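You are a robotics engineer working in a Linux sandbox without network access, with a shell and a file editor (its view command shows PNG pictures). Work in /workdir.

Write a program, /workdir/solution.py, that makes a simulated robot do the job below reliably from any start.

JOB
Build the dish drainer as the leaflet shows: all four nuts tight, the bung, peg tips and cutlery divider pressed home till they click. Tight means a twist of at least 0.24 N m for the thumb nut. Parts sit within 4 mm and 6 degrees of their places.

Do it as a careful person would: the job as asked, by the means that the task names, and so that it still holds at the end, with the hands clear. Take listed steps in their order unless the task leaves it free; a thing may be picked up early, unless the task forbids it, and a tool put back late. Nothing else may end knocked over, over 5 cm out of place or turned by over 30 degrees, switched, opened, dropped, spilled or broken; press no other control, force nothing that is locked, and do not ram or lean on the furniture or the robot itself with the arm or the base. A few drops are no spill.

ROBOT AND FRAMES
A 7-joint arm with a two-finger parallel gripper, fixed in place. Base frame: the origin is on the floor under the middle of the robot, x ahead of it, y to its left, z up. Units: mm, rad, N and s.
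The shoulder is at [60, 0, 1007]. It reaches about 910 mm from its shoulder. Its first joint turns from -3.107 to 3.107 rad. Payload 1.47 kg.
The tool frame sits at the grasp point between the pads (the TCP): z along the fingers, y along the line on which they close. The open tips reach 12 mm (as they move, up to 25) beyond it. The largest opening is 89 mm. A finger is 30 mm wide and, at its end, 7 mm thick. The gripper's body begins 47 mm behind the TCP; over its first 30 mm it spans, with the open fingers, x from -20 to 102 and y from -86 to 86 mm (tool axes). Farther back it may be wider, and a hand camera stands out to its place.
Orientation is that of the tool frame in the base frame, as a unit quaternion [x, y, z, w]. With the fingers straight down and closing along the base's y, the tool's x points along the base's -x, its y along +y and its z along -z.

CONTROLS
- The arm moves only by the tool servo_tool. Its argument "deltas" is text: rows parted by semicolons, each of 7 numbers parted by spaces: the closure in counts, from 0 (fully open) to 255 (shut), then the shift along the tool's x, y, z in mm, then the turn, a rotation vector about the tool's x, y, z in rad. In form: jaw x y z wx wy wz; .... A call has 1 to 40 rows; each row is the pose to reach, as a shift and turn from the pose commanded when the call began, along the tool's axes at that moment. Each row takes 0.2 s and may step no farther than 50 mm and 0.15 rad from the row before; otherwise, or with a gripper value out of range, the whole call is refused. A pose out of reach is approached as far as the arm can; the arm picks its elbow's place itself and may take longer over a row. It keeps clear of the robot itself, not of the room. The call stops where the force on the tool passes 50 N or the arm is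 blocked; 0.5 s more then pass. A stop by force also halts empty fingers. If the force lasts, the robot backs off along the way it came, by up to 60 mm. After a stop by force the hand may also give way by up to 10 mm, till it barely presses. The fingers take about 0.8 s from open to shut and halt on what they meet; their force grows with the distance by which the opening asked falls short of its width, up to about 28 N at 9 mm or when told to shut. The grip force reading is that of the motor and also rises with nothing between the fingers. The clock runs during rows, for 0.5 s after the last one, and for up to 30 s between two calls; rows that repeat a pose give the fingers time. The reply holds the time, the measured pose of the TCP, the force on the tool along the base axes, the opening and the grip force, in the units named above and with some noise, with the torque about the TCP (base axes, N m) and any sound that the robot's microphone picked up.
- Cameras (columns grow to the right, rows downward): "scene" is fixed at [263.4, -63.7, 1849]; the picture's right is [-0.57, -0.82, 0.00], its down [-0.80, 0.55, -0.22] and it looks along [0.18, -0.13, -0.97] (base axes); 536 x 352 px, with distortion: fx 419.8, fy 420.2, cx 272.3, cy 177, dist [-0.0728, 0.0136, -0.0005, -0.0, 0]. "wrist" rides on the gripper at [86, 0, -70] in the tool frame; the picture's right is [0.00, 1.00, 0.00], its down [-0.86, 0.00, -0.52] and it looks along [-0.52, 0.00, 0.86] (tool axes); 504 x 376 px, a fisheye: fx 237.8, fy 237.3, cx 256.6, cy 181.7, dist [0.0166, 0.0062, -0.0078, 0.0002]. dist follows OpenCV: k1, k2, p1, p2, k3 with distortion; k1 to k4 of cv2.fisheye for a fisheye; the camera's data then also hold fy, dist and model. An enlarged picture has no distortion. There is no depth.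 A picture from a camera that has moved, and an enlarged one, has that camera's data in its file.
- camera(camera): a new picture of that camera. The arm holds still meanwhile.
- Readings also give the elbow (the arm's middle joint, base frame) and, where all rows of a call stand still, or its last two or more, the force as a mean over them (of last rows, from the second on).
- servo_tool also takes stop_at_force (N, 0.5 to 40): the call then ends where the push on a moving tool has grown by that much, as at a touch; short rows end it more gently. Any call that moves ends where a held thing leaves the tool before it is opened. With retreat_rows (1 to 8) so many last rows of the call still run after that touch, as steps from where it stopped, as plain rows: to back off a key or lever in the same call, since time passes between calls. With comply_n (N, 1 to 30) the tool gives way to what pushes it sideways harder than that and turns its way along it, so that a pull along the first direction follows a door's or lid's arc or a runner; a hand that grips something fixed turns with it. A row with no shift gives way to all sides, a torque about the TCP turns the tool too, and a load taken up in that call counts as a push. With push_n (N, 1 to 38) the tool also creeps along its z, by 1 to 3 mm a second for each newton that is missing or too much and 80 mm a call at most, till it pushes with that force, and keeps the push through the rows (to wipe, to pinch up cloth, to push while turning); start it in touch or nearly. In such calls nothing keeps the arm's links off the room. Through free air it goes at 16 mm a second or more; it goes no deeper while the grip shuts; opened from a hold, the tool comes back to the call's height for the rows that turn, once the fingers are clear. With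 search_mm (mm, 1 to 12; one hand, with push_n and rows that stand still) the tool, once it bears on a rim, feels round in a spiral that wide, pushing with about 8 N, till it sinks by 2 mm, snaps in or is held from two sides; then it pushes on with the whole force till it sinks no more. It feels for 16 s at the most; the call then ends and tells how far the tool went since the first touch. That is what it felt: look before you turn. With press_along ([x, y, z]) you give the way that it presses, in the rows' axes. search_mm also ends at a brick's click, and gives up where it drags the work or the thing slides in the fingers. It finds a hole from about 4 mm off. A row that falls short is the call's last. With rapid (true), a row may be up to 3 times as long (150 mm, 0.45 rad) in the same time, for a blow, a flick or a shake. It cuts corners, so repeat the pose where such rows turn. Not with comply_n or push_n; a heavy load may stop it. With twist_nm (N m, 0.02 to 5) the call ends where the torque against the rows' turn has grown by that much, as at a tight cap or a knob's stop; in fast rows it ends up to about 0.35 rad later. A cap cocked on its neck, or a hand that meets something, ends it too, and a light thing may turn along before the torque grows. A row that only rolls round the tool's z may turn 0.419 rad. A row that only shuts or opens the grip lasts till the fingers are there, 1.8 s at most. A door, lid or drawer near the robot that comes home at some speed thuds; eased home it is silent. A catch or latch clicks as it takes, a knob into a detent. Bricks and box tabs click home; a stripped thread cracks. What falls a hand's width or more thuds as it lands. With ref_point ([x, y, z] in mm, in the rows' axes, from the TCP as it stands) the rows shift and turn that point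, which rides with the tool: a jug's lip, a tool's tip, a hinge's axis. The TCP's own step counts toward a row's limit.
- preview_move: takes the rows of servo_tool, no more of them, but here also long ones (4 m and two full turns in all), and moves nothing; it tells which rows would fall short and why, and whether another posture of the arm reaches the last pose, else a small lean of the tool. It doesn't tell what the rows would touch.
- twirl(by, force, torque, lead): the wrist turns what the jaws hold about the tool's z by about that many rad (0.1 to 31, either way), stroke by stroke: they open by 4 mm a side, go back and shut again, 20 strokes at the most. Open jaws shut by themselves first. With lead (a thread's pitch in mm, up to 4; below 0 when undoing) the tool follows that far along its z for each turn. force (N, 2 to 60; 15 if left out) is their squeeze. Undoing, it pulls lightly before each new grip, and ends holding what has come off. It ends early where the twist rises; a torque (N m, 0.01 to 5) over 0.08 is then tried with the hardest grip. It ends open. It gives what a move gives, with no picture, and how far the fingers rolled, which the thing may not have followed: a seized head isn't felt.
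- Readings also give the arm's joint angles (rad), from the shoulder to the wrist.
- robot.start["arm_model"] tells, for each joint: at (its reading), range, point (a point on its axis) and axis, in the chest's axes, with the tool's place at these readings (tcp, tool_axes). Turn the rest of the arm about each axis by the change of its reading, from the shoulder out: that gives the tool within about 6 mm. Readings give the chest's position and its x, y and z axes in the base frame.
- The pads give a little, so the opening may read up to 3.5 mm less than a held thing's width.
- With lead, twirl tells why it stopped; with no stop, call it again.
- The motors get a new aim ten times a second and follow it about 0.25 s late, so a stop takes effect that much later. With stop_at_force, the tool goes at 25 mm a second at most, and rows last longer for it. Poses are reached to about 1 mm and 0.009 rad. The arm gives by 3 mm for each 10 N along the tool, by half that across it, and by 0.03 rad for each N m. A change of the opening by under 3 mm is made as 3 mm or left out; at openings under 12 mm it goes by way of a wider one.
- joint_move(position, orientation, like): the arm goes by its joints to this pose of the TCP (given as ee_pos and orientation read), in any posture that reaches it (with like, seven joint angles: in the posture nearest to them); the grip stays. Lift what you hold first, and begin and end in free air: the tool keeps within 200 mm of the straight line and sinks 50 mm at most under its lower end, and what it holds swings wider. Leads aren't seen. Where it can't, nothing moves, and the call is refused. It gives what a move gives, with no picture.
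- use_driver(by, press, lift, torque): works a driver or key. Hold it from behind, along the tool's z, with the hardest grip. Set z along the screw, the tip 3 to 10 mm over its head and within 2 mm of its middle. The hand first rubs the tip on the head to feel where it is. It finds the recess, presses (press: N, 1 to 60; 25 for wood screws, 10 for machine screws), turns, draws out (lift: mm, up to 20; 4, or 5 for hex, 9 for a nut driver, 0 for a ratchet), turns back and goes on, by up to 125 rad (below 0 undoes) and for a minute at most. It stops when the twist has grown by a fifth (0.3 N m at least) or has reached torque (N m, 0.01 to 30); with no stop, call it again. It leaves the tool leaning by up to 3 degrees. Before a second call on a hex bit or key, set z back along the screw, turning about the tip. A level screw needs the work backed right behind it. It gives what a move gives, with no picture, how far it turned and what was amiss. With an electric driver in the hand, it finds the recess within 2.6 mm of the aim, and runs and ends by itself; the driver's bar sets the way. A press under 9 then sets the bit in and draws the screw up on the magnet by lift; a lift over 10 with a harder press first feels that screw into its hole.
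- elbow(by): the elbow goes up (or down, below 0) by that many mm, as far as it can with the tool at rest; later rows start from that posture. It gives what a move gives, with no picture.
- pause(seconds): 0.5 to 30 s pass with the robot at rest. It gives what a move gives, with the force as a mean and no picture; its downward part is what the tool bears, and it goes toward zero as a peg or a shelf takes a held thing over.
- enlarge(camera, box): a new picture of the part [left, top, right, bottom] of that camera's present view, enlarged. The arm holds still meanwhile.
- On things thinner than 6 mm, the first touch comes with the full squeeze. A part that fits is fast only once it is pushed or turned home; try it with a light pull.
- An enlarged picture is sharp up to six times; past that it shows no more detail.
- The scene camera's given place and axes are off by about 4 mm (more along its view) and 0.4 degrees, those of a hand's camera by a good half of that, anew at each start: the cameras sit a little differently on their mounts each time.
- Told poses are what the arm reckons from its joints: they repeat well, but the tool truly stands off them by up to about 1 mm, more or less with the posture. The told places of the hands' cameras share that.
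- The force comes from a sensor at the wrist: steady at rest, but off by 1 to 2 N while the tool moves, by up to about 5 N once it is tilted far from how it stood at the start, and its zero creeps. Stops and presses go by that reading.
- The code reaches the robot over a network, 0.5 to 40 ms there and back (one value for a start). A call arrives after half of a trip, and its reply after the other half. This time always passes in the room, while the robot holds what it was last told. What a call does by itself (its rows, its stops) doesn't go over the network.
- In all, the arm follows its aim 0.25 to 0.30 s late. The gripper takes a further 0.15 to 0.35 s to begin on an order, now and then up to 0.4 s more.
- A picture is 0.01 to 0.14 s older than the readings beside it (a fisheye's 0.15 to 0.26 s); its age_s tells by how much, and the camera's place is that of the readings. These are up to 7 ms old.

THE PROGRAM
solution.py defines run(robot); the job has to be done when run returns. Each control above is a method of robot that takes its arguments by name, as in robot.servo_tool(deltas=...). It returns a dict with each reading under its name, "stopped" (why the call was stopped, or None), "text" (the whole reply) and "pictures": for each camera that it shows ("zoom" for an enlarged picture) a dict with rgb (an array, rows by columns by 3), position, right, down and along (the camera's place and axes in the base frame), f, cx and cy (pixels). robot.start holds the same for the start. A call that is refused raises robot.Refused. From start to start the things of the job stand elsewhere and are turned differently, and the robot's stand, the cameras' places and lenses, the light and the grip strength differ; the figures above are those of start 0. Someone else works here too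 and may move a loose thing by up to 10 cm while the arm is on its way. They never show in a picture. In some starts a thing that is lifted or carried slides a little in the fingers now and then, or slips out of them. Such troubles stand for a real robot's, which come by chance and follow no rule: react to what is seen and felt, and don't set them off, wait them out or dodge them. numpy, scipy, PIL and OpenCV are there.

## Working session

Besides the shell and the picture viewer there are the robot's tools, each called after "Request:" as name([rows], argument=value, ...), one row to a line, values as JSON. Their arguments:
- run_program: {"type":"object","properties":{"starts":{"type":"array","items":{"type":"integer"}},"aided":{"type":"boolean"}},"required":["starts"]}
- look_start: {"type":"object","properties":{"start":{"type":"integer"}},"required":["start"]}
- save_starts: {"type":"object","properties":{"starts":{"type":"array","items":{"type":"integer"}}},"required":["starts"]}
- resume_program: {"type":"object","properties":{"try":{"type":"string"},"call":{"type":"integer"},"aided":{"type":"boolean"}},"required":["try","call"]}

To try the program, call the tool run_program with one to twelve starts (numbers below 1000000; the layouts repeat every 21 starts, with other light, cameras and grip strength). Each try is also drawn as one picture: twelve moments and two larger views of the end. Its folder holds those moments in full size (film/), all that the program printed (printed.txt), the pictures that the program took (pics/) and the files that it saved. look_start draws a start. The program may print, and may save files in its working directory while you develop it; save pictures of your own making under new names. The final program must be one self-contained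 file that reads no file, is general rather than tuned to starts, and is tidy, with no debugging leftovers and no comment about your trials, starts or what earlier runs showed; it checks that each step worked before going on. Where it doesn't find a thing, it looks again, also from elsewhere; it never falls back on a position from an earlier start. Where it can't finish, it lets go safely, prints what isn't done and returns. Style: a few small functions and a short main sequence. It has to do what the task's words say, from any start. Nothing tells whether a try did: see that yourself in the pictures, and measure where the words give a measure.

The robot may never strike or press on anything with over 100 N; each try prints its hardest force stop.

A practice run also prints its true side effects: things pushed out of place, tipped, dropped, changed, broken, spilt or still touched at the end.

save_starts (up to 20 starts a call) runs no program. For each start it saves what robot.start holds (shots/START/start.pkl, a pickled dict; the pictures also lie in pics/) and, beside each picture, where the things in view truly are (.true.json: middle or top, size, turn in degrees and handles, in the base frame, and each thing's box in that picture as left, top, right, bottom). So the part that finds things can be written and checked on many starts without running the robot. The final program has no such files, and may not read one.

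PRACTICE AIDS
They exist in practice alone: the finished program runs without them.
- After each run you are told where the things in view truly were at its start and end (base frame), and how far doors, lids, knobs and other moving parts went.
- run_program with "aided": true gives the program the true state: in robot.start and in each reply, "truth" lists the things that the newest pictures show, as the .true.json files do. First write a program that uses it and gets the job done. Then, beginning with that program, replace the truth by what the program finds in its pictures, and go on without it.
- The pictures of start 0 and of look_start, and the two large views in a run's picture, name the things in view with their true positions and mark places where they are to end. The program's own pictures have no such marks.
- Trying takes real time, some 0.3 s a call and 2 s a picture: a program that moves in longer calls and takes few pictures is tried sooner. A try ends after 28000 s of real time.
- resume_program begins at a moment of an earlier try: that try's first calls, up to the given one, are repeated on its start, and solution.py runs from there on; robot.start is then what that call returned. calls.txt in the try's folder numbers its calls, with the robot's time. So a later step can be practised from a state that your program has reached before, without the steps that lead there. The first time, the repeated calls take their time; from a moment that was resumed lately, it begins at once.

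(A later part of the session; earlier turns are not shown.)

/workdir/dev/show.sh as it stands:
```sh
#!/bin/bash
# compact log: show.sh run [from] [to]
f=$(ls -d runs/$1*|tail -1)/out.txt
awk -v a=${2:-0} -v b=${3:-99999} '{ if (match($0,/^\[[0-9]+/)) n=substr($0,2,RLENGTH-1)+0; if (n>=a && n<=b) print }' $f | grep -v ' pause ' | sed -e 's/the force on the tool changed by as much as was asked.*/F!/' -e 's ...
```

```bash
cd /workdir; cat src/e_arm.py src/f_bench.py
```

```text
# ---------------------------------------------------------------- the arm

SHOULDER = np.array([60.0, 0.0, 1007.0])
WIDEST = 88.8


def tips_beyond(width):
    """How far the fingertips lie beyond the TCP at an opening."""
    return np.interp(width, [0, 14, 26, 61, 89], [24.5, 25, 25, 21, 12])


def hand_blocks(width):
    """The fingers, knuckles and palm in the tool frame."""
    tip, inner = tips_beyond(width), width / 2
    parts = [(15, 7, tip - 20, tip), (15, 15, tip - 60, tip - 20), (20, 42, -85, tip - 48)]
    return [Block((-x, side * inner, low), (x, side * (inner + thick), high))
            for side in (1, -1) for x, thick, low, high in parts] + [Block((-38, -65, -130), (38, 65, -62))]


CAMERA = Block((20, -18, -250), (108, 18, -60))


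def downward(yaw, pitch=0.0, roll=0.0):
    """Fingers down, the camera's side toward yaw; a pitch leans the fingers toward that side."""
    return turn(z=yaw) @ turn(x=np.pi) @ turn(y=pitch) @ turn(x=roll)


def bearing(point):
    return np.arctan2(point[1] - SHOULDER[1], point[0] - SHOULDER[0])


def to_polar(tool):
    """A tool pose as bearing, radius, height, the wrist's turn, and its lean."""
    azimuth, yaw = bearing(tool[:3, 3]), heading(tool)
    return np.r_[azimuth, apart(tool, shift(*SHOULDER)), tool[2, 3], wrap(azimuth - yaw),
                 to_twist(inv(downward(yaw)) @ tool)[3:]]


def from_polar(polar):
    azimuth, radius, z, wrist = polar[:4]
    place = shift(SHOULDER[0] + radius * np.cos(azimuth), SHOULDER[1] + radius * np.sin(azimuth), z)
    return place @ downward(azimuth - wrist) @ turn(*polar[4:])


def stretch(tool):
    """The distance from shoulder to wrist that a pose needs; the arm has 649 mm."""
    flange = apply(inv(tool), SHOULDER) + (0, 0, 247)
    return np.hypot(flange[2], np.hypot(flange[0], flange[1]) - 76)


def within_reach(tool, limit=625):
    """The pose, drawn toward the robot as far as it takes to be reached."""
    polar = to_polar(tool)
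    while stretch(from_polar(polar)) > limit and polar[1] > 300:
        polar[1] -= 5
    return from_polar(polar)


def arc(start, goal, pace=45.0, wrist=0.0):
    """Poses from start to goal that swing round the robot and keep the wrist off its stop."""
    a, b = to_polar(start), to_polar(goal)
    a[3] = wrist + wrap(a[3] - wrist)
    change = b - a
    length = np.linalg.norm([change[0] * max(a[1], b[1]), change[1], change[2]])
    angle = np.linalg.norm(np.r_[change[0] - change[3], change[4:]])
    count = int(np.ceil(max(length / pace, angle / 0.125, 0.01)))
    return [from_polar(a + change * share) for share in np.arange(1, count + 1) / count]


def descent(height, goal):
    """Poses from a height straight down to a goal, as nearly over it as the arm reaches."""
    drop = height - goal[2, 3]
    return [within_reach(shift(z=z) @ goal, 640) for z in np.linspace(drop, 0, 2 + int(abs(drop) / 28))[1:-1]] + [goal]


class Arm:
    """The robot, with its latest readings and the place of its hand camera."""

    def __init__(self, robot):
        self.robot, self.now, self.jaw, self.still = robot, robot.start, 0, True
        self.lens = robot.start["pictures"]["wrist"]
        self.told_mount = self.mount = inv(self.tool) @ told_pose(self.lens)
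        self.sounds = []
        self.aim = self.tool  # the pose last commanded, which the tool only reaches to about 1 mm

    @property
    def tool(self):
        return frame(Rotation.from_quat(self.now["orientation"]).as_matrix(), self.now["ee_pos"])

    @property
    def width(self):
        return self.now["grip_width"]

    @property
    def wrist(self):
        return self.now["joint angles"][6]

    def call(self, name, **arguments):
        self.now = getattr(self.robot, name)(**arguments)
        self.still = name == "pause"
        self.sounds += re.findall(r"heard: (\w+)", self.now["text"])
        off = to_twist(inv(self.aim) @ self.tool)
        astray = np.abs(off[:3]).max() > 2 or np.abs(off[3:]).max() > 0.015
        if self.halted or "push_n" in arguments or (astray and name != "servo_tool"):
            self.aim = self.tool
        elif self.still:
            self.aim = self.aim @ from_twist(0.3 * off)
        return self.now

    @property
    def halted(self):
        return bool(self.now["stopped"]) or "out of reach" in self.now["text"]

    def rest(self):
        if not self.still:
            self.call("pause", seconds=0.5)

    def aim_jaw(self, width):
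        self.jaw = int(np.clip(round((WIDEST - width) / 0.349), 0, 255)) if width else 255

    def rows(self, twists, **options):
        """Runs rows from the pose last commanded; False if the arm stopped or fell short."""
        deltas = ";".join(f"{self.jaw} " + " ".join(f"{value:.4f}" for value in twist) for twist in twists)
        self.aim = self.aim @ from_twist(twists[-1])
        self.call("servo_tool", deltas=deltas, **options)
        return not self.halted

    def follow(self, poses, **options):
        return all(self.rows([to_twist(inv(self.aim) @ pose) for pose in poses[i:i + 40]], **options)
                   for i in range(0, len(poses), 40))

    def move(self, goal, pace=40.0, **options):
        """Goes straight to a pose, by pace mm a row."""
        start = self.aim
        twist = to_twist(inv(start) @ goal)
        count = int(np.ceil(max(np.linalg.norm(twist[:3]) / pace, np.linalg.norm(twist[3:]) / 0.12, 0.01)))
        return self.follow([start @ from_twist(twist * (i + 1) / count) for i in range(count)], **options)

    def lift(self, height, pace=40.0, **options):
        return self.move(shift(z=height) @ self.aim, pace, **options)

    def roll(self, angle, pace=0.41, lead=0.0, **options):
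        """Turns the hand about its own axis, following a thread of this lead."""
        count = max(1, int(np.ceil(abs(angle) / pace)))
        twist = np.array([0, 0, lead * angle / (2 * np.pi), 0, 0, angle])
        return self.rows([twist * (i + 1) / count for i in range(count)], **options)

    def grip(self, width):
        self.aim_jaw(width)
        self.rows([np.zeros(6)])

    def view(self, picture):
        tool = self.tool
        error = tool @ self.mount @ inv(tool @ self.told_mount)
        pose = frame(error[:3, :3] @ told_pose(picture)[:3, :3], (tool @ self.mount)[:3, 3])
        return View(picture, pose, [(block, tool) for block in hand_blocks(self.width)])

    def look(self):
        self.rest()
        return self.view(self.robot.camera(camera="wrist")["pictures"]["wrist"])

    def zoom(self, points, margin=8.0):
        """An enlarged picture of some points and of margin mm round them."""
        self.rest()
        whole = View(self.lens, self.tool @ self.mount)
        pixels = np.clip(whole.project(points), 0, whole.size)
        low, high = pixels.min(0), pixels.max(0)
        side = int(np.clip((high - low).max() + 2 * margin * whole.scale(points.mean(0)), 84, 300))
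        corner = np.clip((low + high - side) / 2, 0, whole.size - side).astype(int)
        box = [int(value) for value in np.r_[corner, corner + side]]
        return self.view(self.robot.enlarge(camera="wrist", box=box)["pictures"]["zoom"])


# ---------------------------------------------------------------- what stands on the table

SAFE = 125.0  # over this height nothing stands but the leaflet and the built pegs
COLUMN = np.vstack([circle(100, SHOULDER[2] + z, 15, SHOULDER[:2])[0] for z in range(-260, 100, 20)])


class Trouble(Exception):
    """A step did not work."""


@dataclass(eq=False)
class Thing:
    kind: Kind
    pose: np.ndarray

    @property
    def cloud(self):
        return apply(self.pose, self.kind.shape.cloud)

    @property
    def solids(self):
        return self.kind.shape.placed(self.pose)


def clearance(tool, blocks, points, level=-np.inf):
    """The least distance (up to 40 mm) from blocks in the tool's frame to some points and to a level."""
    near = apply(inv(tool), points[np.linalg.norm(points[:, :2] - tool[:2, 3], axis=1) < 230])
    lowest = min(tool[2, 3] + np.minimum(block.low * tool[2, :3], block.high * tool[2, :3]).sum() for block in blocks)
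    return min([lowest - level] + [block.distance(near).min(initial=40) for block in blocks])


class Bench:
    """The arm, and all that it knows to be on the table."""

    def __init__(self, robot):
        self.arm = Arm(robot)
        self.level = SHOULDER[2] - 270
        self.base = self.holder = self.leaflet = None
        self.loose, self.built = [], []  # built things have their poses in the base's frame
        self.held = None  # with its pose in the tool's frame
        self.origin = None  # where the held thing was taken from

    def things(self, *but):
        fitted = [Thing(part.kind, self.base.pose @ part.pose) for part in self.built if part not in but]
        return [thing for thing in [self.base, self.holder, self.leaflet] + self.loose + fitted
                if thing and thing not in but]

    def obstacles(self, *but):
        return np.vstack([thing.cloud for thing in self.things(*but)] + [COLUMN])

    def carried(self):
        return [Thing(self.held.kind, self.arm.tool @ self.held.pose)] if self.held else []

    def covers(self, *but):
        """The solids that can stand between the camera and some things."""
        return [solid for thing in self.things(*but) + self.carried() for solid in thing.solids]

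    def lacking(self, kind):
        """How many parts of a kind are not accounted for."""
        known = sum(thing.kind is kind for thing in self.things() + self.carried())
        return sum(step.kind is kind for step in PLAN) - known

    def check_hold(self):
        if self.held and self.arm.width < self.held.kind.width - 6:
            name, self.held = self.held.kind.name, None
            raise Trouble(f"the {name} slipped out of the fingers")

    def travel(self, goal, width=None):
        """Takes the hand to a pose, as high as it must go to clear what is in its way."""
        arm, points = self.arm, self.obstacles()
        blocks = hand_blocks(arm.width if width is None else max(width, arm.width)) + [CAMERA]
        if self.held:
            blocks.append(Block(self.held.cloud.min(0), self.held.cloud.max(0)))
        start = arm.aim
        for height in np.arange(self.level + SAFE + 25, self.level + 460, 20):
            a, b = (within_reach(shift(z=max(height - pose[2, 3], 0)) @ pose, 635) for pose in (start, goal))
            across = arc(a, b, wrist=arm.wrist)
            if all(clearance(pose, blocks, points, self.level + SAFE - 25) > 24 for pose in [a] + across):
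                break
        done = arm.move(a) if a[2, 3] > start[2, 3] + 1 else True
        if done:
            if width is not None:
                arm.aim_jaw(width)
            done = arm.follow(across + descent(b[2, 3], goal))
        if not done:
            arm.rest()
        self.check_hold()
        if not done and np.abs(to_twist(inv(goal) @ arm.tool) / (4, 4, 4, 0.03, 0.03, 0.03)).max() > 1:
            raise Trouble("the arm did not get to its goal")


# ---------------------------------------------------------------- finding things

def overhead(bench, azimuth, radius, height):
    """A picture straight down on the table, with the TCP this high over it."""
    pose = from_polar([azimuth, max(radius, 300), bench.level + height, 0, 0, 0.5, 0])
    bench.travel(within_reach(pose), None if bench.held else WIDEST)
    return bench.arm.look()


def around(bench, pose):
    """Two pictures of a place, from either side of it."""
    azimuth, radius = to_polar(pose)[:2]
    return [overhead(bench, azimuth + side / radius, radius - 110, 300) for side in (-70, 70)]


def sweep(bench, attempt):
    """Pictures of the whole table, from other places at each attempt."""
    radius, height = ((480, 380), (330, 300), (590, 300))[attempt % 3]
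    azimuths = np.linspace(-0.9, 1.2, 4) if attempt == 0 else np.linspace(-1.25, 1.55, 6)
    order = 1 if bearing(bench.arm.tool[:3, 3]) < 0.15 else -1
    return [overhead(bench, azimuth, radius, height) for azimuth in azimuths[::order]]


def table_middle(bench):
    return np.r_[SHOULDER[:2] + (350, 0), bench.level]


def take_stock(bench, views, middle, radius):
    """Brings the parts on the table up to date with some views; gives those that were not in their places."""
    lying = [part for part in bench.loose if part.kind in LOOSE]
    views = [view.behind(bench.covers(*lying)) for view in views]
    field, gone = Survey(views, np.r_[middle[:2], bench.level], radius), []
    for kind in LOOSE:
        known = [part for part in lying if part.kind is kind]
        shown = [part for part in known if np.abs(part.cloud - middle)[:, :2].max() < radius - 30
                 and any(view.behind(bench.covers(part)).shows(part.cloud, 15).mean() > 0.85 for view in views)]
        found = field.find(kind, len(known) + bench.lacking(kind)) if shown or bench.lacking(kind) else []
        for part in known:
            same = [i for i, pose in enumerate(found) if apart(pose, part.pose) < 16]
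            if same:
                part.pose = found.pop(same[0])
            elif part in shown:
                bench.loose.remove(part)
                gone.append(part)
        bench.loose += [Thing(kind, pose) for pose in found[:bench.lacking(kind)]]
    return gone


def survey(bench):
    """Finds the base, the leaflet, the holder and the loose parts."""
    views = []
    for attempt in range(3):
        views += sweep(bench, attempt)
        whole = Survey(views, table_middle(bench), 800)
        bases, holders = whole.find(BASE), whole.find(HOLDER)
        if bases and holders:
            break
    else:
        raise Trouble("the base or the holder is not to be seen")
    bench.base = Thing(BASE, bases[0])
    facing = bearing(bases[0][:3, 3]) - np.pi / 2 + np.arange(-1, 1, 0.05)
    leaflets = Survey(views, bases[0][:3, 3], 480).find(LEAFLET, yaws=facing)
    bench.leaflet = Thing(LEAFLET, leaflets[0]) if leaflets else None
    turned = [holders[0] @ turn(z=k * np.pi / 2) for k in range(4)]
    bench.holder = Thing(HOLDER, max(turned, key=lambda pose: sum(
        match(views, kind.shape, pose @ slot) for kind, slot in SLOTS)))
    bench.loose = [Thing(kind, bench.holder.pose @ slot) for kind, slot in SLOTS]
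    take_stock(bench, views, table_middle(bench), 800)


def relocate(bench, fixture, pose):
    """Sets the base or the holder at a pose, level on the table, with what stands in it."""
    pose = shift(*pose[:2, 3], bench.level) @ turn(z=heading(pose))
    for part in bench.loose:
        if fixture is bench.holder and part.kind not in LOOSE:
            part.pose = pose @ inv(fixture.pose) @ part.pose
    fixture.pose = pose


def sight_fixture(bench, fixture, view):
    """Corrects the pose of the base or the holder from a view; False if it is not there."""
    score, pose = fit([view.behind(bench.covers(fixture))], fixture.kind.shape, fixture.pose,
                      (8, 8, 2, 0.004, 0.004, 0.03), 10)
    if score > 0.45:
        relocate(bench, fixture, pose)
    return score > 0.45


def refind(bench, fixture):
    """Finds the base or the holder after it has been moved."""
    views = [view.behind(solid for thing in bench.carried() for solid in thing.solids)
             for view in around(bench, fixture.pose)]
    for pose in Survey(views, fixture.pose[:3, 3], 320).find(fixture.kind):
        spin = wrap(heading(pose) - heading(fixture.pose), fixture.kind.period)
        relocate(bench, fixture, shift(*pose[:3, 3]) @ turn(z=heading(fixture.pose) + spin))
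        return
    raise Trouble(f"the {fixture.kind.name} is not to be seen")


def calibrate(bench):
    """Finds how the camera sits on the hand, from views of the base on all sides and a touch on its floor."""
    arm, base = bench.arm, bench.base
    marks = BASE.shape.cloud[::25]
    sights = []
    for wrist in (2.4, 0.8, -0.8, -2.4):
        polar = to_polar(base.pose @ shift(z=SAFE + 25) @ downward(0))
        bench.travel(from_polar(np.r_[polar[:3], wrist, 0, 0, 0]) @ shift(-35), 0)
        view = arm.look()
        score, pose = fit([view], BASE.shape, base.pose, (20, 20, 10, 0.02, 0.02, 0.1), 14)
        if score < 0.45:
            raise Trouble("the base is not where it was seen")
        seen = marks[view.shows(apply(pose, marks))]
        sights.append((view, seen, view.project(apply(pose, seen))))

    def misfit(x):
        pose = shift(*x[:3]) @ base.pose @ turn(z=x[3])
        gaps = [view.project(apply(view.pose @ inv(from_twist(x[4:])) @ inv(view.pose) @ pose, seen)) - pixels
                for view, seen, pixels in sights]
        return np.r_[np.concatenate(gaps).ravel(), x[4:] / (3, 3, 3, 0.005, 0.005, 0.005)]

    x = least_squares(misfit, np.zeros(10)).x
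    if np.std(misfit(x)) > 1:
        raise Trouble("the views of the base do not agree")
    base.pose = shift(*x[:3]) @ base.pose @ turn(z=x[3])
    spot = frame(arm.tool[:3, :3], apply(base.pose, (-50, -10, FLOOR + tips_beyond(0))))
    arm.move(shift(z=14) @ spot)
    if arm.move(shift(z=-14) @ spot, 1.5, stop_at_force=4):
        raise Trouble("the fingers did not meet the floor of the base")
    arm.rest()
    error = arm.tool[2, 3] - spot[2, 3]
    if abs(error) > 7:
        raise Trouble("the floor of the base is not where it was seen")
    arm.mount = shift(z=-error) @ arm.mount @ from_twist(x[4:])
    bench.level = base.pose[2, 3] + error
    rise = shift(z=bench.level - bench.holder.pose[2, 3])
    for thing in bench.things(base):
        thing.pose = rise @ thing.pose
    base.pose[2, 3] = bench.level
```

```bash
cd /workdir; cat src/g_pick.py src/h_place.py; cat dev/hooks.py
```

```text
# ---------------------------------------------------------------- picking

def opening(kind):
    return min(kind.width + {HOOP: 7, RAIL: 14}.get(kind, 16), WIDEST)


def top(kind):
    return kind.shape.cloud[:, 2].max()


def grasps(kind):
    """The tool poses, in a part's frame, at which it can be gripped."""
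    long = kind.period == np.pi
    yaws = (0, np.pi) if long else np.arange(24) * np.pi / 12
    rolls = (0, -0.12, 0.12, -0.24, 0.24) if kind is HOOP else (0,)
    for yaw, pitch, roll in itertools.product(yaws, (0, 0.15, 0.3, 0.45, 0.6, -0.15, -0.3, -0.45), rolls):
        aside = 0 if long else np.clip(25 * pitch, -8, 8)
        height = kind.tips + (15 - abs(aside)) * abs(np.sin(pitch)) + kind.width / 2 * abs(roll)
        yield shift(z=height) @ downward(yaw, pitch, roll) @ shift(aside, 0, -tips_beyond(kind.width))


def turns(kind):
    """The turns about its upright that leave a part as it was."""
    return [turn(z=angle) for angle in np.arange(0, 2 * np.pi - 0.01, kind.period or np.pi / 12)]


def effort(tool, width, points):
    """How awkward a pose of the hand is; infinite if it cannot be taken."""
    polar = to_polar(tool)
    if stretch(tool) > 635 or abs(polar[3]) > 2.6:
        return np.inf
    near = apply(inv(tool), points[np.linalg.norm(points[:, :2] - tool[:2, 3], axis=1) < 180])
    room = np.array([block.distance(near).min(initial=30) for block in hand_blocks(width) + [CAMERA]])
    if room.min() < 0.5:
        return np.inf
    crowding = (np.r_[1, 2, 6, 1, 2, 6, 10, 10] / (room + 1)).sum()
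    return crowding + 4 * np.linalg.norm(polar[4:]) + 0.15 * abs(polar[3]) + max(stretch(tool) - 605, 0) / 20


def best_seat(kind, seat, grasp, points):
    """The least effort with which a part can be set in a seat, and the seat turned to suit."""
    return min(((effort(seat @ spin @ grasp, kind.width + 7, points), seat @ spin) for spin in turns(kind)), key=first)


def best_grasp(bench, part, seat):
    """The effort and the grasp that suit both a part's place and its seat."""
    points = bench.obstacles(part)
    options = sorted(((effort(part.pose @ grasp, opening(part.kind), points), grasp)
                      for grasp in grasps(part.kind)), key=first)
    best, at_seat = (np.inf, None), {}
    for cost, grasp in options:
        if cost < best[0]:
            key = tuple(grasp[2].round(3)) if not part.kind.period else grasp.tobytes()
            if key not in at_seat:
                at_seat[key] = best_seat(part.kind, seat, grasp, points)[0]
            best = min(best, (cost + at_seat[key], grasp), key=first)
    return best


def choose(bench, step):
    """The part that is easiest to take for a step, and its grasp; the table is searched if none is known."""
    for attempt in range(4):
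        parts = [part for part in bench.loose if part.kind is step.kind]
        if parts:
            break
        if attempt == 3:
            raise Trouble(f"no {step.kind.name} is to be seen")
        take_stock(bench, sweep(bench, attempt), table_middle(bench), 800)
    cost, grasp, part = min((best_grasp(bench, part, bench.base.pose @ step.seat) + (part,) for part in parts), key=first)
    if cost == np.inf:
        raise Trouble(f"the {step.kind.name} is out of reach or hemmed in")
    return part, grasp


def review(bench, part):
    """Looks down on a part and its surroundings, and finds again what has been moved."""
    view = bench.arm.look()
    if part.kind not in LOOSE and not sight_fixture(bench, bench.holder, view):
        refind(bench, bench.holder)
    for gone in take_stock(bench, [view], part.pose[:3, 3], 240):
        if bench.lacking(gone.kind):
            take_stock(bench, around(bench, gone.pose), gone.pose[:3, 3], 300)


def sight(bench, part):
    """Looks closely at a loose part and corrects its pose; False if it is not there."""
    kind, arm = part.kind, bench.arm
    view = arm.look() if kind is RAIL else arm.zoom(part.cloud[part.cloud[:, 2] > part.cloud[:, 2].max() - 45], 16)
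    spread = {HOOP: (1.5, 1.5, 0, 0.1, 0.005, 0.02), PEG: (1.5, 1.5, 0, 0.02, 0.02, 0)}.get(
        kind, (10, 10, 0, 0, 0, 0.05 * bool(kind.period)))
    guesses = [part.pose @ turn(x=angle) for angle in ((-0.1, -0.05, 0, 0.05, 0.1) if kind is HOOP else (0,))]
    score, pose = fit([view.behind(bench.covers(part))], kind.shape, part.pose, spread, 8, guesses=guesses)
    if score > 0.55:
        part.pose = pose
    return score > 0.55


def upright(pose, height):
    """The pose stood up straight about its point at this height."""
    return shift(*apply(pose, (0, 0, height))) @ turn(z=heading(pose)) @ shift(z=-height)


def fetch(bench, step):
    """Takes a part for a step, in a grasp that also suits its seat."""
    kind, arm = step.kind, bench.arm
    part, grasp = choose(bench, step)
    over = shift(z=top(kind) - kind.tips + 10)
    bench.travel(within_reach(shift(z=max(SAFE - kind.tips, over[2, 3] + 25)) @ part.pose @ grasp, 635), opening(kind))
    review(bench, part)
    part, grasp = choose(bench, step)
    bench.travel(over @ upright(part.pose, kind.tips) @ grasp, opening(kind))
    if not sight(bench, part):
        raise Trouble(f"the {kind.name} is not where it was")
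    goal = upright(part.pose, kind.tips) @ grasp
    if not (arm.move(shift(z=-5) @ over @ goal) and arm.move(goal, 5, stop_at_force=8)):
        raise Trouble(f"the fingers met something on their way to the {kind.name}")
    arm.grip(0)
    if not kind.width - 5 < arm.width < kind.width + 2:
        arm.grip(opening(kind))
        raise Trouble(f"the fingers missed the {kind.name}")
    bench.loose.remove(part)
    bench.origin, pose = part.pose, inv(arm.tool) @ part.pose
    bench.held = Thing(kind, shift(y=-apply(pose, (0, 0, kind.tips + 5))[1]) @ pose)
    arm.lift(24, 8)
    bench.check_hold()


def sight_held(bench):
    """Looks at the part in the fingers and corrects its pose, also after it has slid or swung."""
    held, arm = bench.held, bench.arm
    arm.rest()
    bench.check_hold()
    kind, expected = held.kind, arm.tool @ held.pose
    views = [arm.look() if kind is RAIL else arm.zoom(apply(expected, kind.shape.cloud), 9)]
    about = arm.tool @ shift(z=tips_beyond(arm.width) - 8)
    plane, roll = about[:3, [0, 2]].T, 0.06 if kind is HOOP else 0.008
    score, pose = fit(views, kind.shape, expected, (0.7, 0.2, 0.3, roll, 0.015, 0.01), 1.5, about, plane=plane)
    guesses = [about @ turn(y=angle) @ inv(about) @ expected for angle in np.arange(-4, 5) * 0.06]
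    slid = fit(views, kind.shape, expected, (1.5, 0.2, 6, roll, 0.15, 0.01), 12, about, guesses, plane)
    if slid[0] > score + 0.07:
        score, pose = slid
    if score > 0.3:
        held.pose = inv(arm.tool) @ pose


# ---------------------------------------------------------------- placing

LEAD, FREE_RUN = 1.25, 18.2  # the nuts' pitch (mm), and how far they spin before they near the rail (rad)
TIGHT, TIGHT_ENOUGH = 0.33, 0.28  # N m


def sight_seat(bench, step, seat):
    """The pose of a seat, from a close look at what the part goes onto."""
    if step.host is None:
        return seat
    rim = step.host.cloud[step.host.cloud[:, 2] > step.entry - 6]
    view = bench.arm.zoom(apply(seat, rim[np.abs(rim[:, :2]).max(1) < 60]), 8).behind(bench.carried()[0].solids)
    sway = 0.02 * (step.kind is TIP)
    score, pose = fit([view], step.host, seat, (3, 3, 0, sway, sway, 0.01 * (step.kind is HOOP)), 5 if sway else 3)
    return upright(pose, step.entry) if score > 0.35 else seat


def bring(bench, step):
    """Carries the held part over its place on the base; gives its seat, turned to suit the hand."""
    held, base = bench.held, bench.base
    for _ in range(3):
        cost, seat = best_seat(step.kind, base.pose @ step.seat, inv(held.pose), bench.obstacles())
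        if cost == np.inf:
            set_down(bench)
            raise Trouble(f"the {step.kind.name} does not go in as it is held")
        local = inv(base.pose) @ seat
        height = max([step.entry + 18] + [part.cloud[:, 2].max() - local[2, 3] + 20 for part in bench.built])
        bench.travel(within_reach(shift(z=height) @ seat @ inv(held.pose), 635))
        if sight_fixture(bench, base, bench.arm.look()):
            return base.pose @ local
        refind(bench, base)
    raise Trouble("the base does not show clearly")


def insert(bench, step, seat, feel):
    """Lowers the held part into its host, feeling round for the way in if asked; gives the seat as seen."""
    held, arm = bench.held, bench.arm
    hover = shift(z=step.entry + 18) @ seat @ inv(held.pose)
    if arm.aim[2, 3] > hover[2, 3] + 3:
        arm.follow(descent(arm.aim[2, 3], hover))
    sight_held(bench)
    seat = sight_seat(bench, step, seat)
    goal = seat @ inv(held.pose)
    arm.move(shift(z=step.entry + 4) @ goal)
    arm.move(shift(z=-8) @ goal, 2, stop_at_force=6)
    if feel and arm.tool[2, 3] - goal[2, 3] > step.entered:
        arm.rows([np.zeros(6)] * 3, push_n=10, search_mm=4, press_along=list(-arm.tool[2, :3]))
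    bench.check_hold()
    if arm.tool[2, 3] - goal[2, 3] > step.entered:
        arm.lift(step.entry + 10 - arm.tool[2, 3] + goal[2, 3], 10)
        raise Trouble(f"the {step.kind.name} did not go in")
    return seat


def press(arm, force, depth):
    """Pushes straight down until there is a click, the force is reached or the hand has sunk this deep."""
    start, zero = arm.tool[:3, 3], np.array(arm.now["force"])
    heard, push = len(arm.sounds), np.zeros(3)
    while len(arm.sounds) == heard and push[2] < force and arm.tool[2, 3] > start[2] - depth:
        across = 0.7 * (start - arm.tool[:3, 3] + 0.25 * push)[:2]
        if not arm.move(shift(*across, -np.clip(0.5 * (force + 3 - push[2]), 2, 7)) @ arm.aim, 3):
            break
        push = arm.now["force"] - zero
    arm.move(frame(arm.aim[:3, :3], np.r_[start[:2], arm.tool[2, 3]]), 10)


def release(bench):
    kind, bench.held = bench.held.kind, None
    bench.arm.grip(kind.width + (7 if kind is HOOP else 11))


def press_from_above(bench, part, seat, force):
    """Presses a part that lies in its seat with the shut fingertips."""
    arm, points = bench.arm, bench.obstacles(part)
    head = seat @ shift(z=top(part.kind))
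    tools = [head @ downward(yaw, pitch) @ shift(z=-tips_beyond(0))
             for yaw in np.arange(12) * np.pi / 6 for pitch in (0, 0.15, 0.3)]
    tool = min(tools, key=lambda pose: effort(pose, 0, points))
    bench.travel(shift(z=45) @ tool, 0)
    arm.move(shift(z=15) @ tool)
    arm.move(shift(z=-8) @ tool, 2, stop_at_force=4)
    press(arm, force, 8)
    arm.lift(30, 15)


def free_sweep(bench, part, tool):
    """The range of the wrist's turn, about its present one, in which the hand clears everything."""
    polar, points = to_polar(tool), bench.obstacles(part)
    blocks = [block for block in hand_blocks(part.kind.width + 11) + [CAMERA] if block.high[2] < 0]
    ends = []
    for way in (-0.1, 0.1):
        end = polar[3]
        while abs(end + way) < 2.5 or way * end < 0:
            if clearance(from_polar(np.r_[polar[:3], end + way, 0, 0, 0]), blocks, points) < 6:
                break
            end += way
        ends.append(end)
    return ends


def final_twist(arm, zero):
    """Turns the gripped nut in small steps; gives the greatest twist that it took."""
    most = 0.0
    for k in range(24):
        arm.roll(0.036)
        most = max(most, arm.now["torque"][2] - zero)
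        if most > TIGHT or (k > 7 and most < 0.1):
            break
    return most


def tighten(bench, part, seat):
    """Spins a nut down its stud, stroke by stroke, and turns it until the twist shows it tight."""
    arm, spun, snug = bench.arm, 0.0, False
    axis = shift(*seat[:3, 3]) @ shift(z=NUT.tips + tips_beyond(NUT.width))
    arm.move(axis @ shift(z=4) @ downward(heading(arm.aim)))
    low, high = free_sweep(bench, part, arm.aim)
    for _ in range(30):
        arm.roll(low - to_polar(arm.aim)[3] if not snug else max(low - to_polar(arm.aim)[3], -1.0))
        arm.rest() if snug else None
        zero = arm.now["torque"][2]
        arm.grip(0)
        if arm.width < NUT.width - 5:
            raise Trouble("the nut is not on its stud")
        if snug:
            most = final_twist(arm, zero)
            snug = most > 0.1
        else:
            fast = spun < FREE_RUN - 0.05
            stroke, before = min(high - low, FREE_RUN - spun if fast else 2.0), to_polar(arm.aim)[3]
            most = 0
            snug = not arm.roll(stroke, 0.41 if fast else 0.05, LEAD * (spun < 22), twist_nm=0.2 if fast else 0.13)
            spun += to_polar(arm.tool)[3] - before
        arm.grip(NUT.width + 11)
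        if most > TIGHT_ENOUGH:
            return
    raise Trouble("the nut does not come tight")


def inspect(bench, part, seat):
    """Looks at a part in its seat; gives how high it stands over it, or None if it is not there."""
    kind, arm = part.kind, bench.arm
    cloud = apply(seat, kind.shape.cloud)
    view = arm.look() if kind is RAIL else arm.zoom(cloud, 10)
    sway = 0.04 if kind in (HOOP, PEG) else 0.015
    score, pose = fit([view.behind(bench.covers(part))], kind.shape, seat, (0.4, 0.4, 6, sway, sway, 0.02 * bool(kind.period)),
                      8, plane=np.array([UP, arm.tool[:3, 1]]))
    return pose[2, 3] - seat[2, 3] if score > 0.45 else None


def place(bench, step, feel):
    """Sets the held part in its seat, makes it fast and checks it."""
    kind, arm = step.kind, bench.arm
    seat = bring(bench, step)
    heard = len(arm.sounds)
    seat = insert(bench, step, seat, feel)
    if kind in CLICKING and "snap" not in arm.sounds[heard:]:
        press(arm, 40, step.entered + 3)
    release(bench)
    part = Thing(kind, inv(bench.base.pose) @ seat)
    bench.built.append(part)
    if kind is NUT:
        tighten(bench, part, seat)
    arm.lift(top(kind) - kind.tips + 18, 15)
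    if kind in CLICKING and "snap" not in arm.sounds[heard:]:
        press_from_above(bench, part, seat, 44)
    height = inspect(bench, part, seat)
    if height is None or height > 3:
        bench.built.remove(part)
        raise Trouble(f"the {kind.name} does not sit in its place")
    if kind in CLICKING and "snap" not in arm.sounds[heard:]:
        raise Trouble(f"the {kind.name} did not click")


def set_down(bench):
    """Puts the held part back where it came from."""
    kind, arm = bench.held.kind, bench.arm
    home = best_seat(kind, upright(bench.origin, 0), inv(bench.held.pose), bench.obstacles())[1]
    goal = home @ inv(bench.held.pose)
    bench.travel(shift(z=25) @ goal)
    arm.move(shift(z=-8) @ goal, 2, stop_at_force=5)
    release(bench)
    bench.loose.append(Thing(kind, home))
    arm.lift(top(kind) - kind.tips + 18, 15)


# ---------------------------------------------------------------- the job

def prepare(bench):
    for attempt in range(3):
        try:
            survey(bench)
            return calibrate(bench)
        except Trouble as trouble:
            print("looking again:", trouble)
    raise Trouble("the table could not be surveyed")


def build(bench, step):
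    """Does one step of the leaflet, trying again after a mishap."""
    for attempt in range(6):
        try:
            if not bench.held:
                fetch(bench, step)
            return place(bench, step, feel=attempt > 0)
        except Trouble as trouble:
            print("trying again:", trouble)
    raise Trouble(f"the {step.kind.name} could not be fitted")


def withdraw(bench):
    """Lets go of whatever is held and takes the hand clear."""
    if bench.held:
        set_down(bench)
    bench.travel(from_polar([bearing(bench.arm.aim[:3, 3]), 380, bench.level + 320, 0, 0, 0, 0]))


def run(robot):
    bench, done = Bench(robot), 0
    try:
        prepare(bench)
        for step in PLAN:
            build(bench, step)
            done += 1
    except (Trouble, robot.Refused) as trouble:
        print(f"stopped: {trouble}; not done:", ", ".join(step.kind.name for step in PLAN[done:]))
    withdraw(bench)

# ======== dev hooks
import pickle, time, os, sys, traceback
np.set_printoptions(precision=2,suppress=True,linewidth=170)
_out=open('out.txt','w'); _n=[0]; _log=[]; _t=[0.]; _calls=[0]
os.makedirs('fits',exist_ok=True)
def P(*x): print('[%d %.0f]'%(_calls[0],_t[0]),*x,file=_out,flush=True)
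def _overlay(view,items,text=''):
    im=(255*(view.rgb[:,:,::-1]/255.)**0.7).astype(np.uint8).copy()
    for k,(sh,po) in enumerate(items):
        p,w,_=seen_outline(view,sh,po)
        for u in view.project(apply(po,p)):
            cv2.circle(im,(int(u[0]*16),int(u[1]*16)),8,[(0,0,255),(0,255,255),(255,0,255),(0,255,0)][k%4],-1,cv2.LINE_AA,4)
    cv2.putText(im,text,(3,14),0,0.45,(0,255,255),1)
    return im
def SNAP(view,items=(),text=''):
    _n[0]+=1; cv2.imwrite('fits/%03d.jpg'%_n[0],_overlay(view,items,'%d %s'%(_n[0],text))); return _n[0]
def _name(shape): return next((k for k,v in globals().items() if isinstance(v,Kind) and v.shape is shape),'?')
_fit=fit
def fit(views,shape,expected,spread,reach,*a,**k):
    t=time.process_time(); score,pose=_fit(views,shape,expected,spread,reach,*a,**k); t=time.process_time()-t
    who=sys._getframe(1).f_code.co_name
    if who not in('<genexpr>','find','<listcomp>'):
        ids=[SNAP(v,[(shape,pose)],'%s %s %.2f'%(who,_name(shape),score)) for v in views]
        P('   fit',who,_name(shape),ids,'%.2f'%score,'at',pose[:3,3],'d',pose[:3,3]-expected[:3,3],np.degrees(to_twist(inv(expected)@pose)[3:]),'%.1fs'%t)
        if DUMP: pickle.dump(([(dict(rgb=v.rgb,focal=v.focal,centre=v.centre,lens=v.lens,pose=v.pose)) for v in views],_name(shape),expected,pose,_last[0]),open('fits/%03d.pkl'%ids[0],'wb'))
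    return score,pose
DUMP=True; _last=[None]
class Rec:
    def __init__(s,r): s._r=r; s.start=r.start; s.Refused=r.Refused
    def __getattr__(s,name):
        def f(**k):
            _calls[0]+=1; r=getattr(s._r,name)(**k)
            if 'ee_pos' in r:
                _t[0]=r['t']; _last[0]={a:r[a] for a in('ee_pos','orientation','grip_width')}
                o={a:b for a,b in k.items() if a!='deltas'}
                extra=[l for l in r['text'].split('\n') if l.split(':')[0] not in('t','ee_pos','orientation','force','torque','grip_width','grasp_force','joint angles','elbow','chest position','chest axes',"joints allow a turn about the tool's z of",'mean force','')]
                d=k.get('deltas','').split(';')
                P('  ',name[:5],*([len(d),' '.join('%.3g'%float(v) for v in d[-1].split())] if d[0] else []),o or '','>',*r['ee_pos'],'F',*r['force'],'T',r['torque'][2],'w',r['grip_width'],'j3/7',r['joint angles'][2],r['joint angles'][6],*extra)
            return r
        return f
def SCENE(robot,point,w=60,text=''):
    p=robot.start['pictures']['scene']; v=View(dict(p,model=None),told_pose(p)); u=v.project(np.array(point,float)); h=w*2/3
    u=np.clip(u,(w/2,h/2),v.size-(w/2,h/2)); z=robot.enlarge(camera='scene',box=[int(a) for a in(u[0]-w/2,u[1]-h/2,u[0]+w/2,u[1]+h/2)])['pictures']['zoom']
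    return SNAP(View(z,told_pose(z)),[],text)
_run=run
def run(robot):
    try: _run(Rec(robot))
    except BaseException:
        P(traceback.format_exc()); raise
    finally: P('end')
_KINDS={v.name:v for v in list(globals().values()) if isinstance(v,Kind)}
def SAVE(b,tag):
    T=lambda t:t and (t.kind.name,t.pose)
    pickle.dump(dict(mount=b.arm.mount,told=b.arm.told_mount,lens=b.arm.lens,jaw=b.arm.jaw,aim=b.arm.aim,level=b.level,base=T(b.base),holder=T(b.holder),leaflet=T(b.leaflet),held=T(b.held),
        loose=[T(t) for t in b.loose],built=[T(t) for t in b.built],origin=b.origin,call=_calls[0],scene=_scene[0]),open('state_%d.pkl'%_calls[0],'wb')); P('STATE',tag)
_scene=[None]
def LOAD(robot,path):
    d=pickle.load(open(path,'rb')); robot.start=dict(robot.start,pictures=dict(wrist=d['lens'],scene=d['scene'])); b=Bench(robot); a=b.arm; _scene[0]=d['scene']
    T=lambda t:t and Thing(_KINDS[t[0]],t[1])
    a.mount,a.told_mount,a.jaw,a.aim,a.still=d['mount'],d['told'],d['jaw'],d['aim'],False; b.level=d['level']; b.origin=d.get('origin'); _calls[0]=d['call']
    b.base,b.holder,b.leaflet,b.held=T(d['base']),T(d['holder']),T(d['leaflet']),T(d['held']); b.loose=[T(t) for t in d['loose']]; b.built=[T(t) for t in d['built']]
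    return b
_run2=run
def run(robot):
    _scene[0]=robot.start.get('pictures',{}).get('scene'); _run2(robot)

def print(*x,**k):
    if k: __builtins__['print'](*x,**k) if isinstance(__builtins__,dict) else __builtins__.print(*x,**k)
    else: P('PRINT',*x); sys.stdout.write(' '.join(map(str,x))+'\n')
_B=[None]
def _wrap(name,after=None):
    f=globals()[name]
    def g(*a,**k):
        t=time.process_time()
        if name=='build': SAVE(a[0],'step %d %s'%(PLAN.index(a[1]),a[1].kind.name))
        r=f(*a,**k)
        if after: after(r,time.process_time()-t,*a)
        return r
    globals()[name]=g
def _stock(r,t,b,views,*a):
    P('   stock gone',[(g.kind.name,g.pose[:2,3].round().tolist()) for g in r],'lack',[k.name for k in LOOSE if b.lacking(k)],[SNAP(v,[(p.kind.shape,p.pose) for p in b.things() if p.kind in LOOSE or p.kind in(LEAFLET,HOLDER)],'stock') for v in views],'%.1fs'%t)
def _insert(r,t,b,step,*a):
    e=to_twist(inv(r)@b.arm.tool@b.held.pose); P('   inserted',step.kind.name,e[:3],np.degrees(e[3:]))
_wrap('build'); _wrap('take_stock',_stock); _wrap('insert',_insert)
_wrap('choose',lambda r,t,*a:P('   chose',r[0].kind.name,r[0].pose[:3,3].round(),'polar',to_polar(r[0].pose@r[1])[[1,3,4,5]],'%.1fs'%t))
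_wrap('final_twist',lambda r,t,*a:P('   TWIST %.2f'%r))
_wrap('calibrate',lambda r,t,b:P('   CAL level %.1f'%b.level,to_twist(inv(b.arm.told_mount)@b.arm.mount)*[1,1,1,57,57,57],'leaflet',b.leaflet and b.leaflet.pose[:2,3]))
```

```bash
cd /workdir; for s in 0 4 5 6 7 8; do echo == $s; ls -la --time-style=full-iso runs/018_start$s/out.txt | awk '{print $7}'; grep -E 'PRINT|TWIST|CAL|end$' runs/018_start$s/out.txt | cut -c1-200 | head -40; done; ls runs/018_start4
```

```text
== 0
11:50:52.159958504
[27 56]    CAL level 739.8 [-0.16 -0.97  2.25 -0.1   0.09  0.06] leaflet [ 735.46 -109.01]
[33 69] PRINT trying again: the arm did not get to its goal
[39 78] PRINT trying again: the arm did not get to its goal
[45 87] PRINT trying again: the arm did not get to its goal
[175 259]    TWIST 0.38
[201 292] PRINT trying again: the nut did not go in
[247 354]    TWIST 0.39
[273 385] PRINT trying again: the nut did not go in
[314 445]    TWIST 0.40
[368 524]    TWIST 0.39
[375 533] PRINT trying again: the arm did not get to its goal
[377 536] PRINT trying again: the arm did not get to its goal
[379 538] PRINT trying again: the arm did not get to its goal
[381 541] PRINT trying again: the arm did not get to its goal
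[383 544] PRINT trying again: the arm did not get to its goal
[385 547] PRINT trying again: the arm did not get to its goal
[385 547] PRINT stopped: the hoop could not be fitted; not done: hoop, hoop, hoop, hoop, hoop, peg, peg, peg, tip, tip, tip, cup, divider
[386 549] end
== 4
12:03:38.119982186
[27 52]    CAL level 740.4 [ 0.6  -0.16 -0.74  0.02 -0.12 -0.09] leaflet [525.03 486.3 ]
[148 220]    TWIST 0.39
[207 306]    TWIST 0.42
[272 393]    TWIST 0.36
[331 474]    TWIST 0.42
[678 897] end
== 5
11:35:31.059930025
[27 50] PRINT looking again: the floor of the base is not where it was seen
[55 101] PRINT looking again: the floor of the base is not where it was seen
[83 152] PRINT looking again: the floor of the base is not where it was seen
[83 152] PRINT stopped: the table could not be surveyed; not done: bung, rail, rail, nut, nut, nut, nut, hoop, hoop, hoop, hoop, hoop, peg, peg, peg, tip, tip, tip, cup, divider
[85 158] end
== 6
12:06:09.919986880
[27 52]    CAL level 739.9 [-0.82 -0.04  2.72  0.12  0.01  0.01] leaflet [668.39 376.28]
[162 234]    TWIST 0.37
[226 321]    TWIST 0.34
[287 403]    TWIST 0.36
[353 497]    TWIST 0.38
[710 940] end
== 7
11:35:35.891930174
[27 54] PRINT looking again: the floor of the base is not where it was seen
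[55 107] PRINT looking again: the floor of the base is not where it was seen
[83 159] PRINT looking again: the floor of the base is not where it was seen
[83 159] PRINT stopped: the table could not be surveyed; not done: bung, rail, rail, nut, nut, nut, nut, hoop, hoop, hoop, hoop, hoop, peg, peg, peg, tip, tip, tip, cup, divider
[85 165] end
== 8
11:36:09.007931198
[27 55]    CAL level 739.7 [ 2.67  1.32 -1.39  0.07 -0.03 -0.05] leaflet [ 643.09 -300.36]
[84 128] PRINT trying again: the fingers met something on their way to the rail
[93 137] PRINT trying again: the fingers met something on their way to the rail
[102 146] PRINT trying again: the fingers met something on their way to the rail
[111 156] PRINT trying again: the fingers met something on their way to the rail
[120 165] PRINT trying again: the fingers met something on their way to the rail
[129 174] PRINT trying again: the fingers met something on their way to the rail
[129 174] PRINT stopped: the rail could not be fitted; not done: rail, nut, nut, nut, nut, hoop, hoop, hoop, hoop, hoop, peg, peg, peg, tip, tip, tip, cup, divider
[131 177] end
calls.txt
film
film.png
fits
out.txt
pics
printed.txt
solution.py
state_152.pkl
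state_211.pkl
state_27.pkl
state_276.pkl
state_335.pkl
state_361.pkl
state_387.pkl
state_413.pkl
state_439.pkl
state_465.pkl
state_490.pkl
state_515.pkl
state_53.pkl
state_540.pkl
state_568.pkl
state_595.pkl
state_622.pkl
state_647.pkl
state_75.pkl
state_97.pkl
```

```bash
cd /workdir; W=240 dev/show.sh 018_start5 0 32; echo; W=240 dev/show.sh 018_start7 10 30
```

```text
[1 4]    servo 18 0 154 80.8 -62.7 -0.484 0.331 1.9  > 233.5 447.3 1117.0 F 0.2 0.2 0.0 T 0.01 w 88.9
[4 8]    servo 9 0 -99 309 -54.4 -0.336 -0.0008 0.614  > 481.6 229.5 1117.0 F -0.5 0.8 0.1 T -0.06 w 88.9
[7 11]    servo 9 0 -99.6 309 -53.8 -0.335 -0.0005 0.616  > 529.5 -96.1 1116.8 F -1.2 1.0 0.2 T -0.06 w 88.9
[10 14]    servo 9 0 -98.6 309 -54.1 -0.336 0.0003 0.614  > 357.9 -376.1 1118.1 F -1.2 0.6 0.7 T 0.03 w 88.9
[12 15]    stock gone [] lack [] [1, 2, 3, 4] 5.1s
[13 30]    servo 22 255 -496 -582 -8.27 -0.234 -0.462 0.919  > 539.5 330.7 886.5 F -0.3 0.1 0.4 T 0.0 w 0.0
[15 32]    fit calibrate BASE [5] 0.79 at [535.23 301.33 732.07] d [ 3.44  4.86 -4.93] [-0.11 -0.09 -0.02] 0.1s
[16 35]    servo 14 255 35.9 35 -0.15 0.0007 -0.0001 -1.6  > 497.7 304.6 886.4 F -0.1 -0.2 0.3 T 0.0 w 0.0
[18 36]    fit calibrate BASE [6] 0.85 at [528.65 297.6  732.17] d [-3.14  1.13 -4.83] [-0.02 -0.07 -0.11] 0.1s
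[19 40]    servo 14 255 36.1 34.9 -0.144 0.0015 0.0003 -1.6  > 523.9 262.3 886.5 F -0.5 -0.3 0.2 T 0.0 w 0.0
[21 41]    fit calibrate BASE [7] 0.81 at [532.87 291.11 732.27] d [ 1.08 -5.36 -4.73] [ 0.05  0.1  -0.04] 0.2s
[22 44]    servo 14 255 36 35.1 -0.0873 -0.0006 0.0007 -1.6  > 566.0 290.0 886.5 F -0.3 -0.3 0.1 T 0.0 w 0.0
[24 45]    fit calibrate BASE [8] 0.81 at [539.15 295.18 732.1 ] d [ 7.36 -1.29 -4.9 ] [-0.16  0.04 -0.09] 0.1s
[25 47]    servo 4 255 77 25.9 103 -0.0001 -0.0014 -0.0002  > 495.1 328.6 784.2 F -0.3 -0.2 0.2 T 0.0 w 0.0
[26 49]    servo 19 255 0.0558 -0.005 28 0 0 -0 {'stop_at_force': 4} > 495.2 329.1 777.2 F -0.3 -0.2 0.7 T 0.0 w 0.0 stopped in row 7: F!
[27 50] PRINT looking again: the floor of the base is not where it was seen
[28 51]    servo 3 255 -0.0656 0.0059 -110 0 0 0  > 494.2 329.2 887.3 F -0.3 -0.1 0.2 T 0.0 w 0.0
[29 55]    servo 16 0 278 69.5 -230 -0.439 0.363 1.72  > 233.3 446.7 1116.9 F 0.1 0.0 0.0 T 0.01 w 88.5
[32 58]    servo 9 0 -98.9 309 -53.9 -0.335 -0.0005 0.615  > 481.4 229.4 1116.8 F -0.8 0.6 0.2 T -0.07 w 88.5

[10 18]    servo 9 0 -99.1 -309 -54.4 0.337 -0.0003 -0.614  > 234.6 447.9 1116.6 F 0.1 0.5 -0.2 T -0.02 w 88.8
[12 19]    stock gone [] lack [] [1, 2, 3, 4] 5.3s
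[13 35]    servo 24 255 -92.6 187 211 -0.696 -0.119 2.72  > 416.2 398.1 886.1 F -0.1 -0.1 -0.1 T -0.01 w 0.0
[15 36]    fit calibrate BASE [5] 0.77 at [413.93 366.36 731.84] d [-0.41  2.81 -5.16] [-0.03  0.19 -0.05] 0.2s
[16 40]    servo 14 255 36 35.2 -0.0901 0.0007 -0.0013 -1.6  > 379.7 363.0 887.2 F 0.1 0.0 -0.1 T 0.0 w 0.0
[18 41]    fit calibrate BASE [6] 0.81 at [411.21 364.18 731.78] d [-3.12  0.63 -5.22] [-0.31  0.04 -0.09] 0.1s
[19 44]    servo 14 255 35.9 34.8 -0.0424 -0.0009 -0 -1.6  > 415.6 328.5 887.3 F 0.1 0.0 -0.1 T -0.01 w 0.0
[21 45]    fit calibrate BASE [7] 0.79 at [413.71 361.26 732.05] d [-0.62 -2.29 -4.95] [-0.05 -0.26 -0.06] 0.1s
[22 49]    servo 14 255 36 34.9 0.0908 -0.0007 -0.0007 -1.6  > 449.5 365.9 887.2 F -0.1 0.1 -0.1 T 0.0 w 0.0
[24 50]    fit calibrate BASE [8] 0.77 at [416.38 363.63 731.85] d [ 2.05  0.08 -5.15] [ 0.18 -0.   -0.11] 0.1s
[25 52]    servo 4 255 77.8 28.9 104 0.0028 0.0001 0.0005  > 370.5 390.2 782.7 F -0.1 0.1 -0.4 T -0.01 w 0.0
[26 53]    servo 19 255 -0.0031 0.112 28 -0 0 -0 {'stop_at_force': 4} > 370.2 390.5 777.4 F -0.1 -0.5 0.6 T -0.01 w 0.0 stopped in row 6: F!
[27 54] PRINT looking again: the floor of the base is not where it was seen
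[28 56]    servo 3 255 0.0123 -0.438 -110 0 0 0  > 369.1 389.4 887.0 F 0.4 -0.2 0.0 T 0.0 w 0.0
[29 60]    servo 18 0 133 63.9 -230 -0.5 0.324 1.95  > 233.5 447.0 1116.6 F 0.0 0.4 -0.3 T -0.02 w 88.8
```

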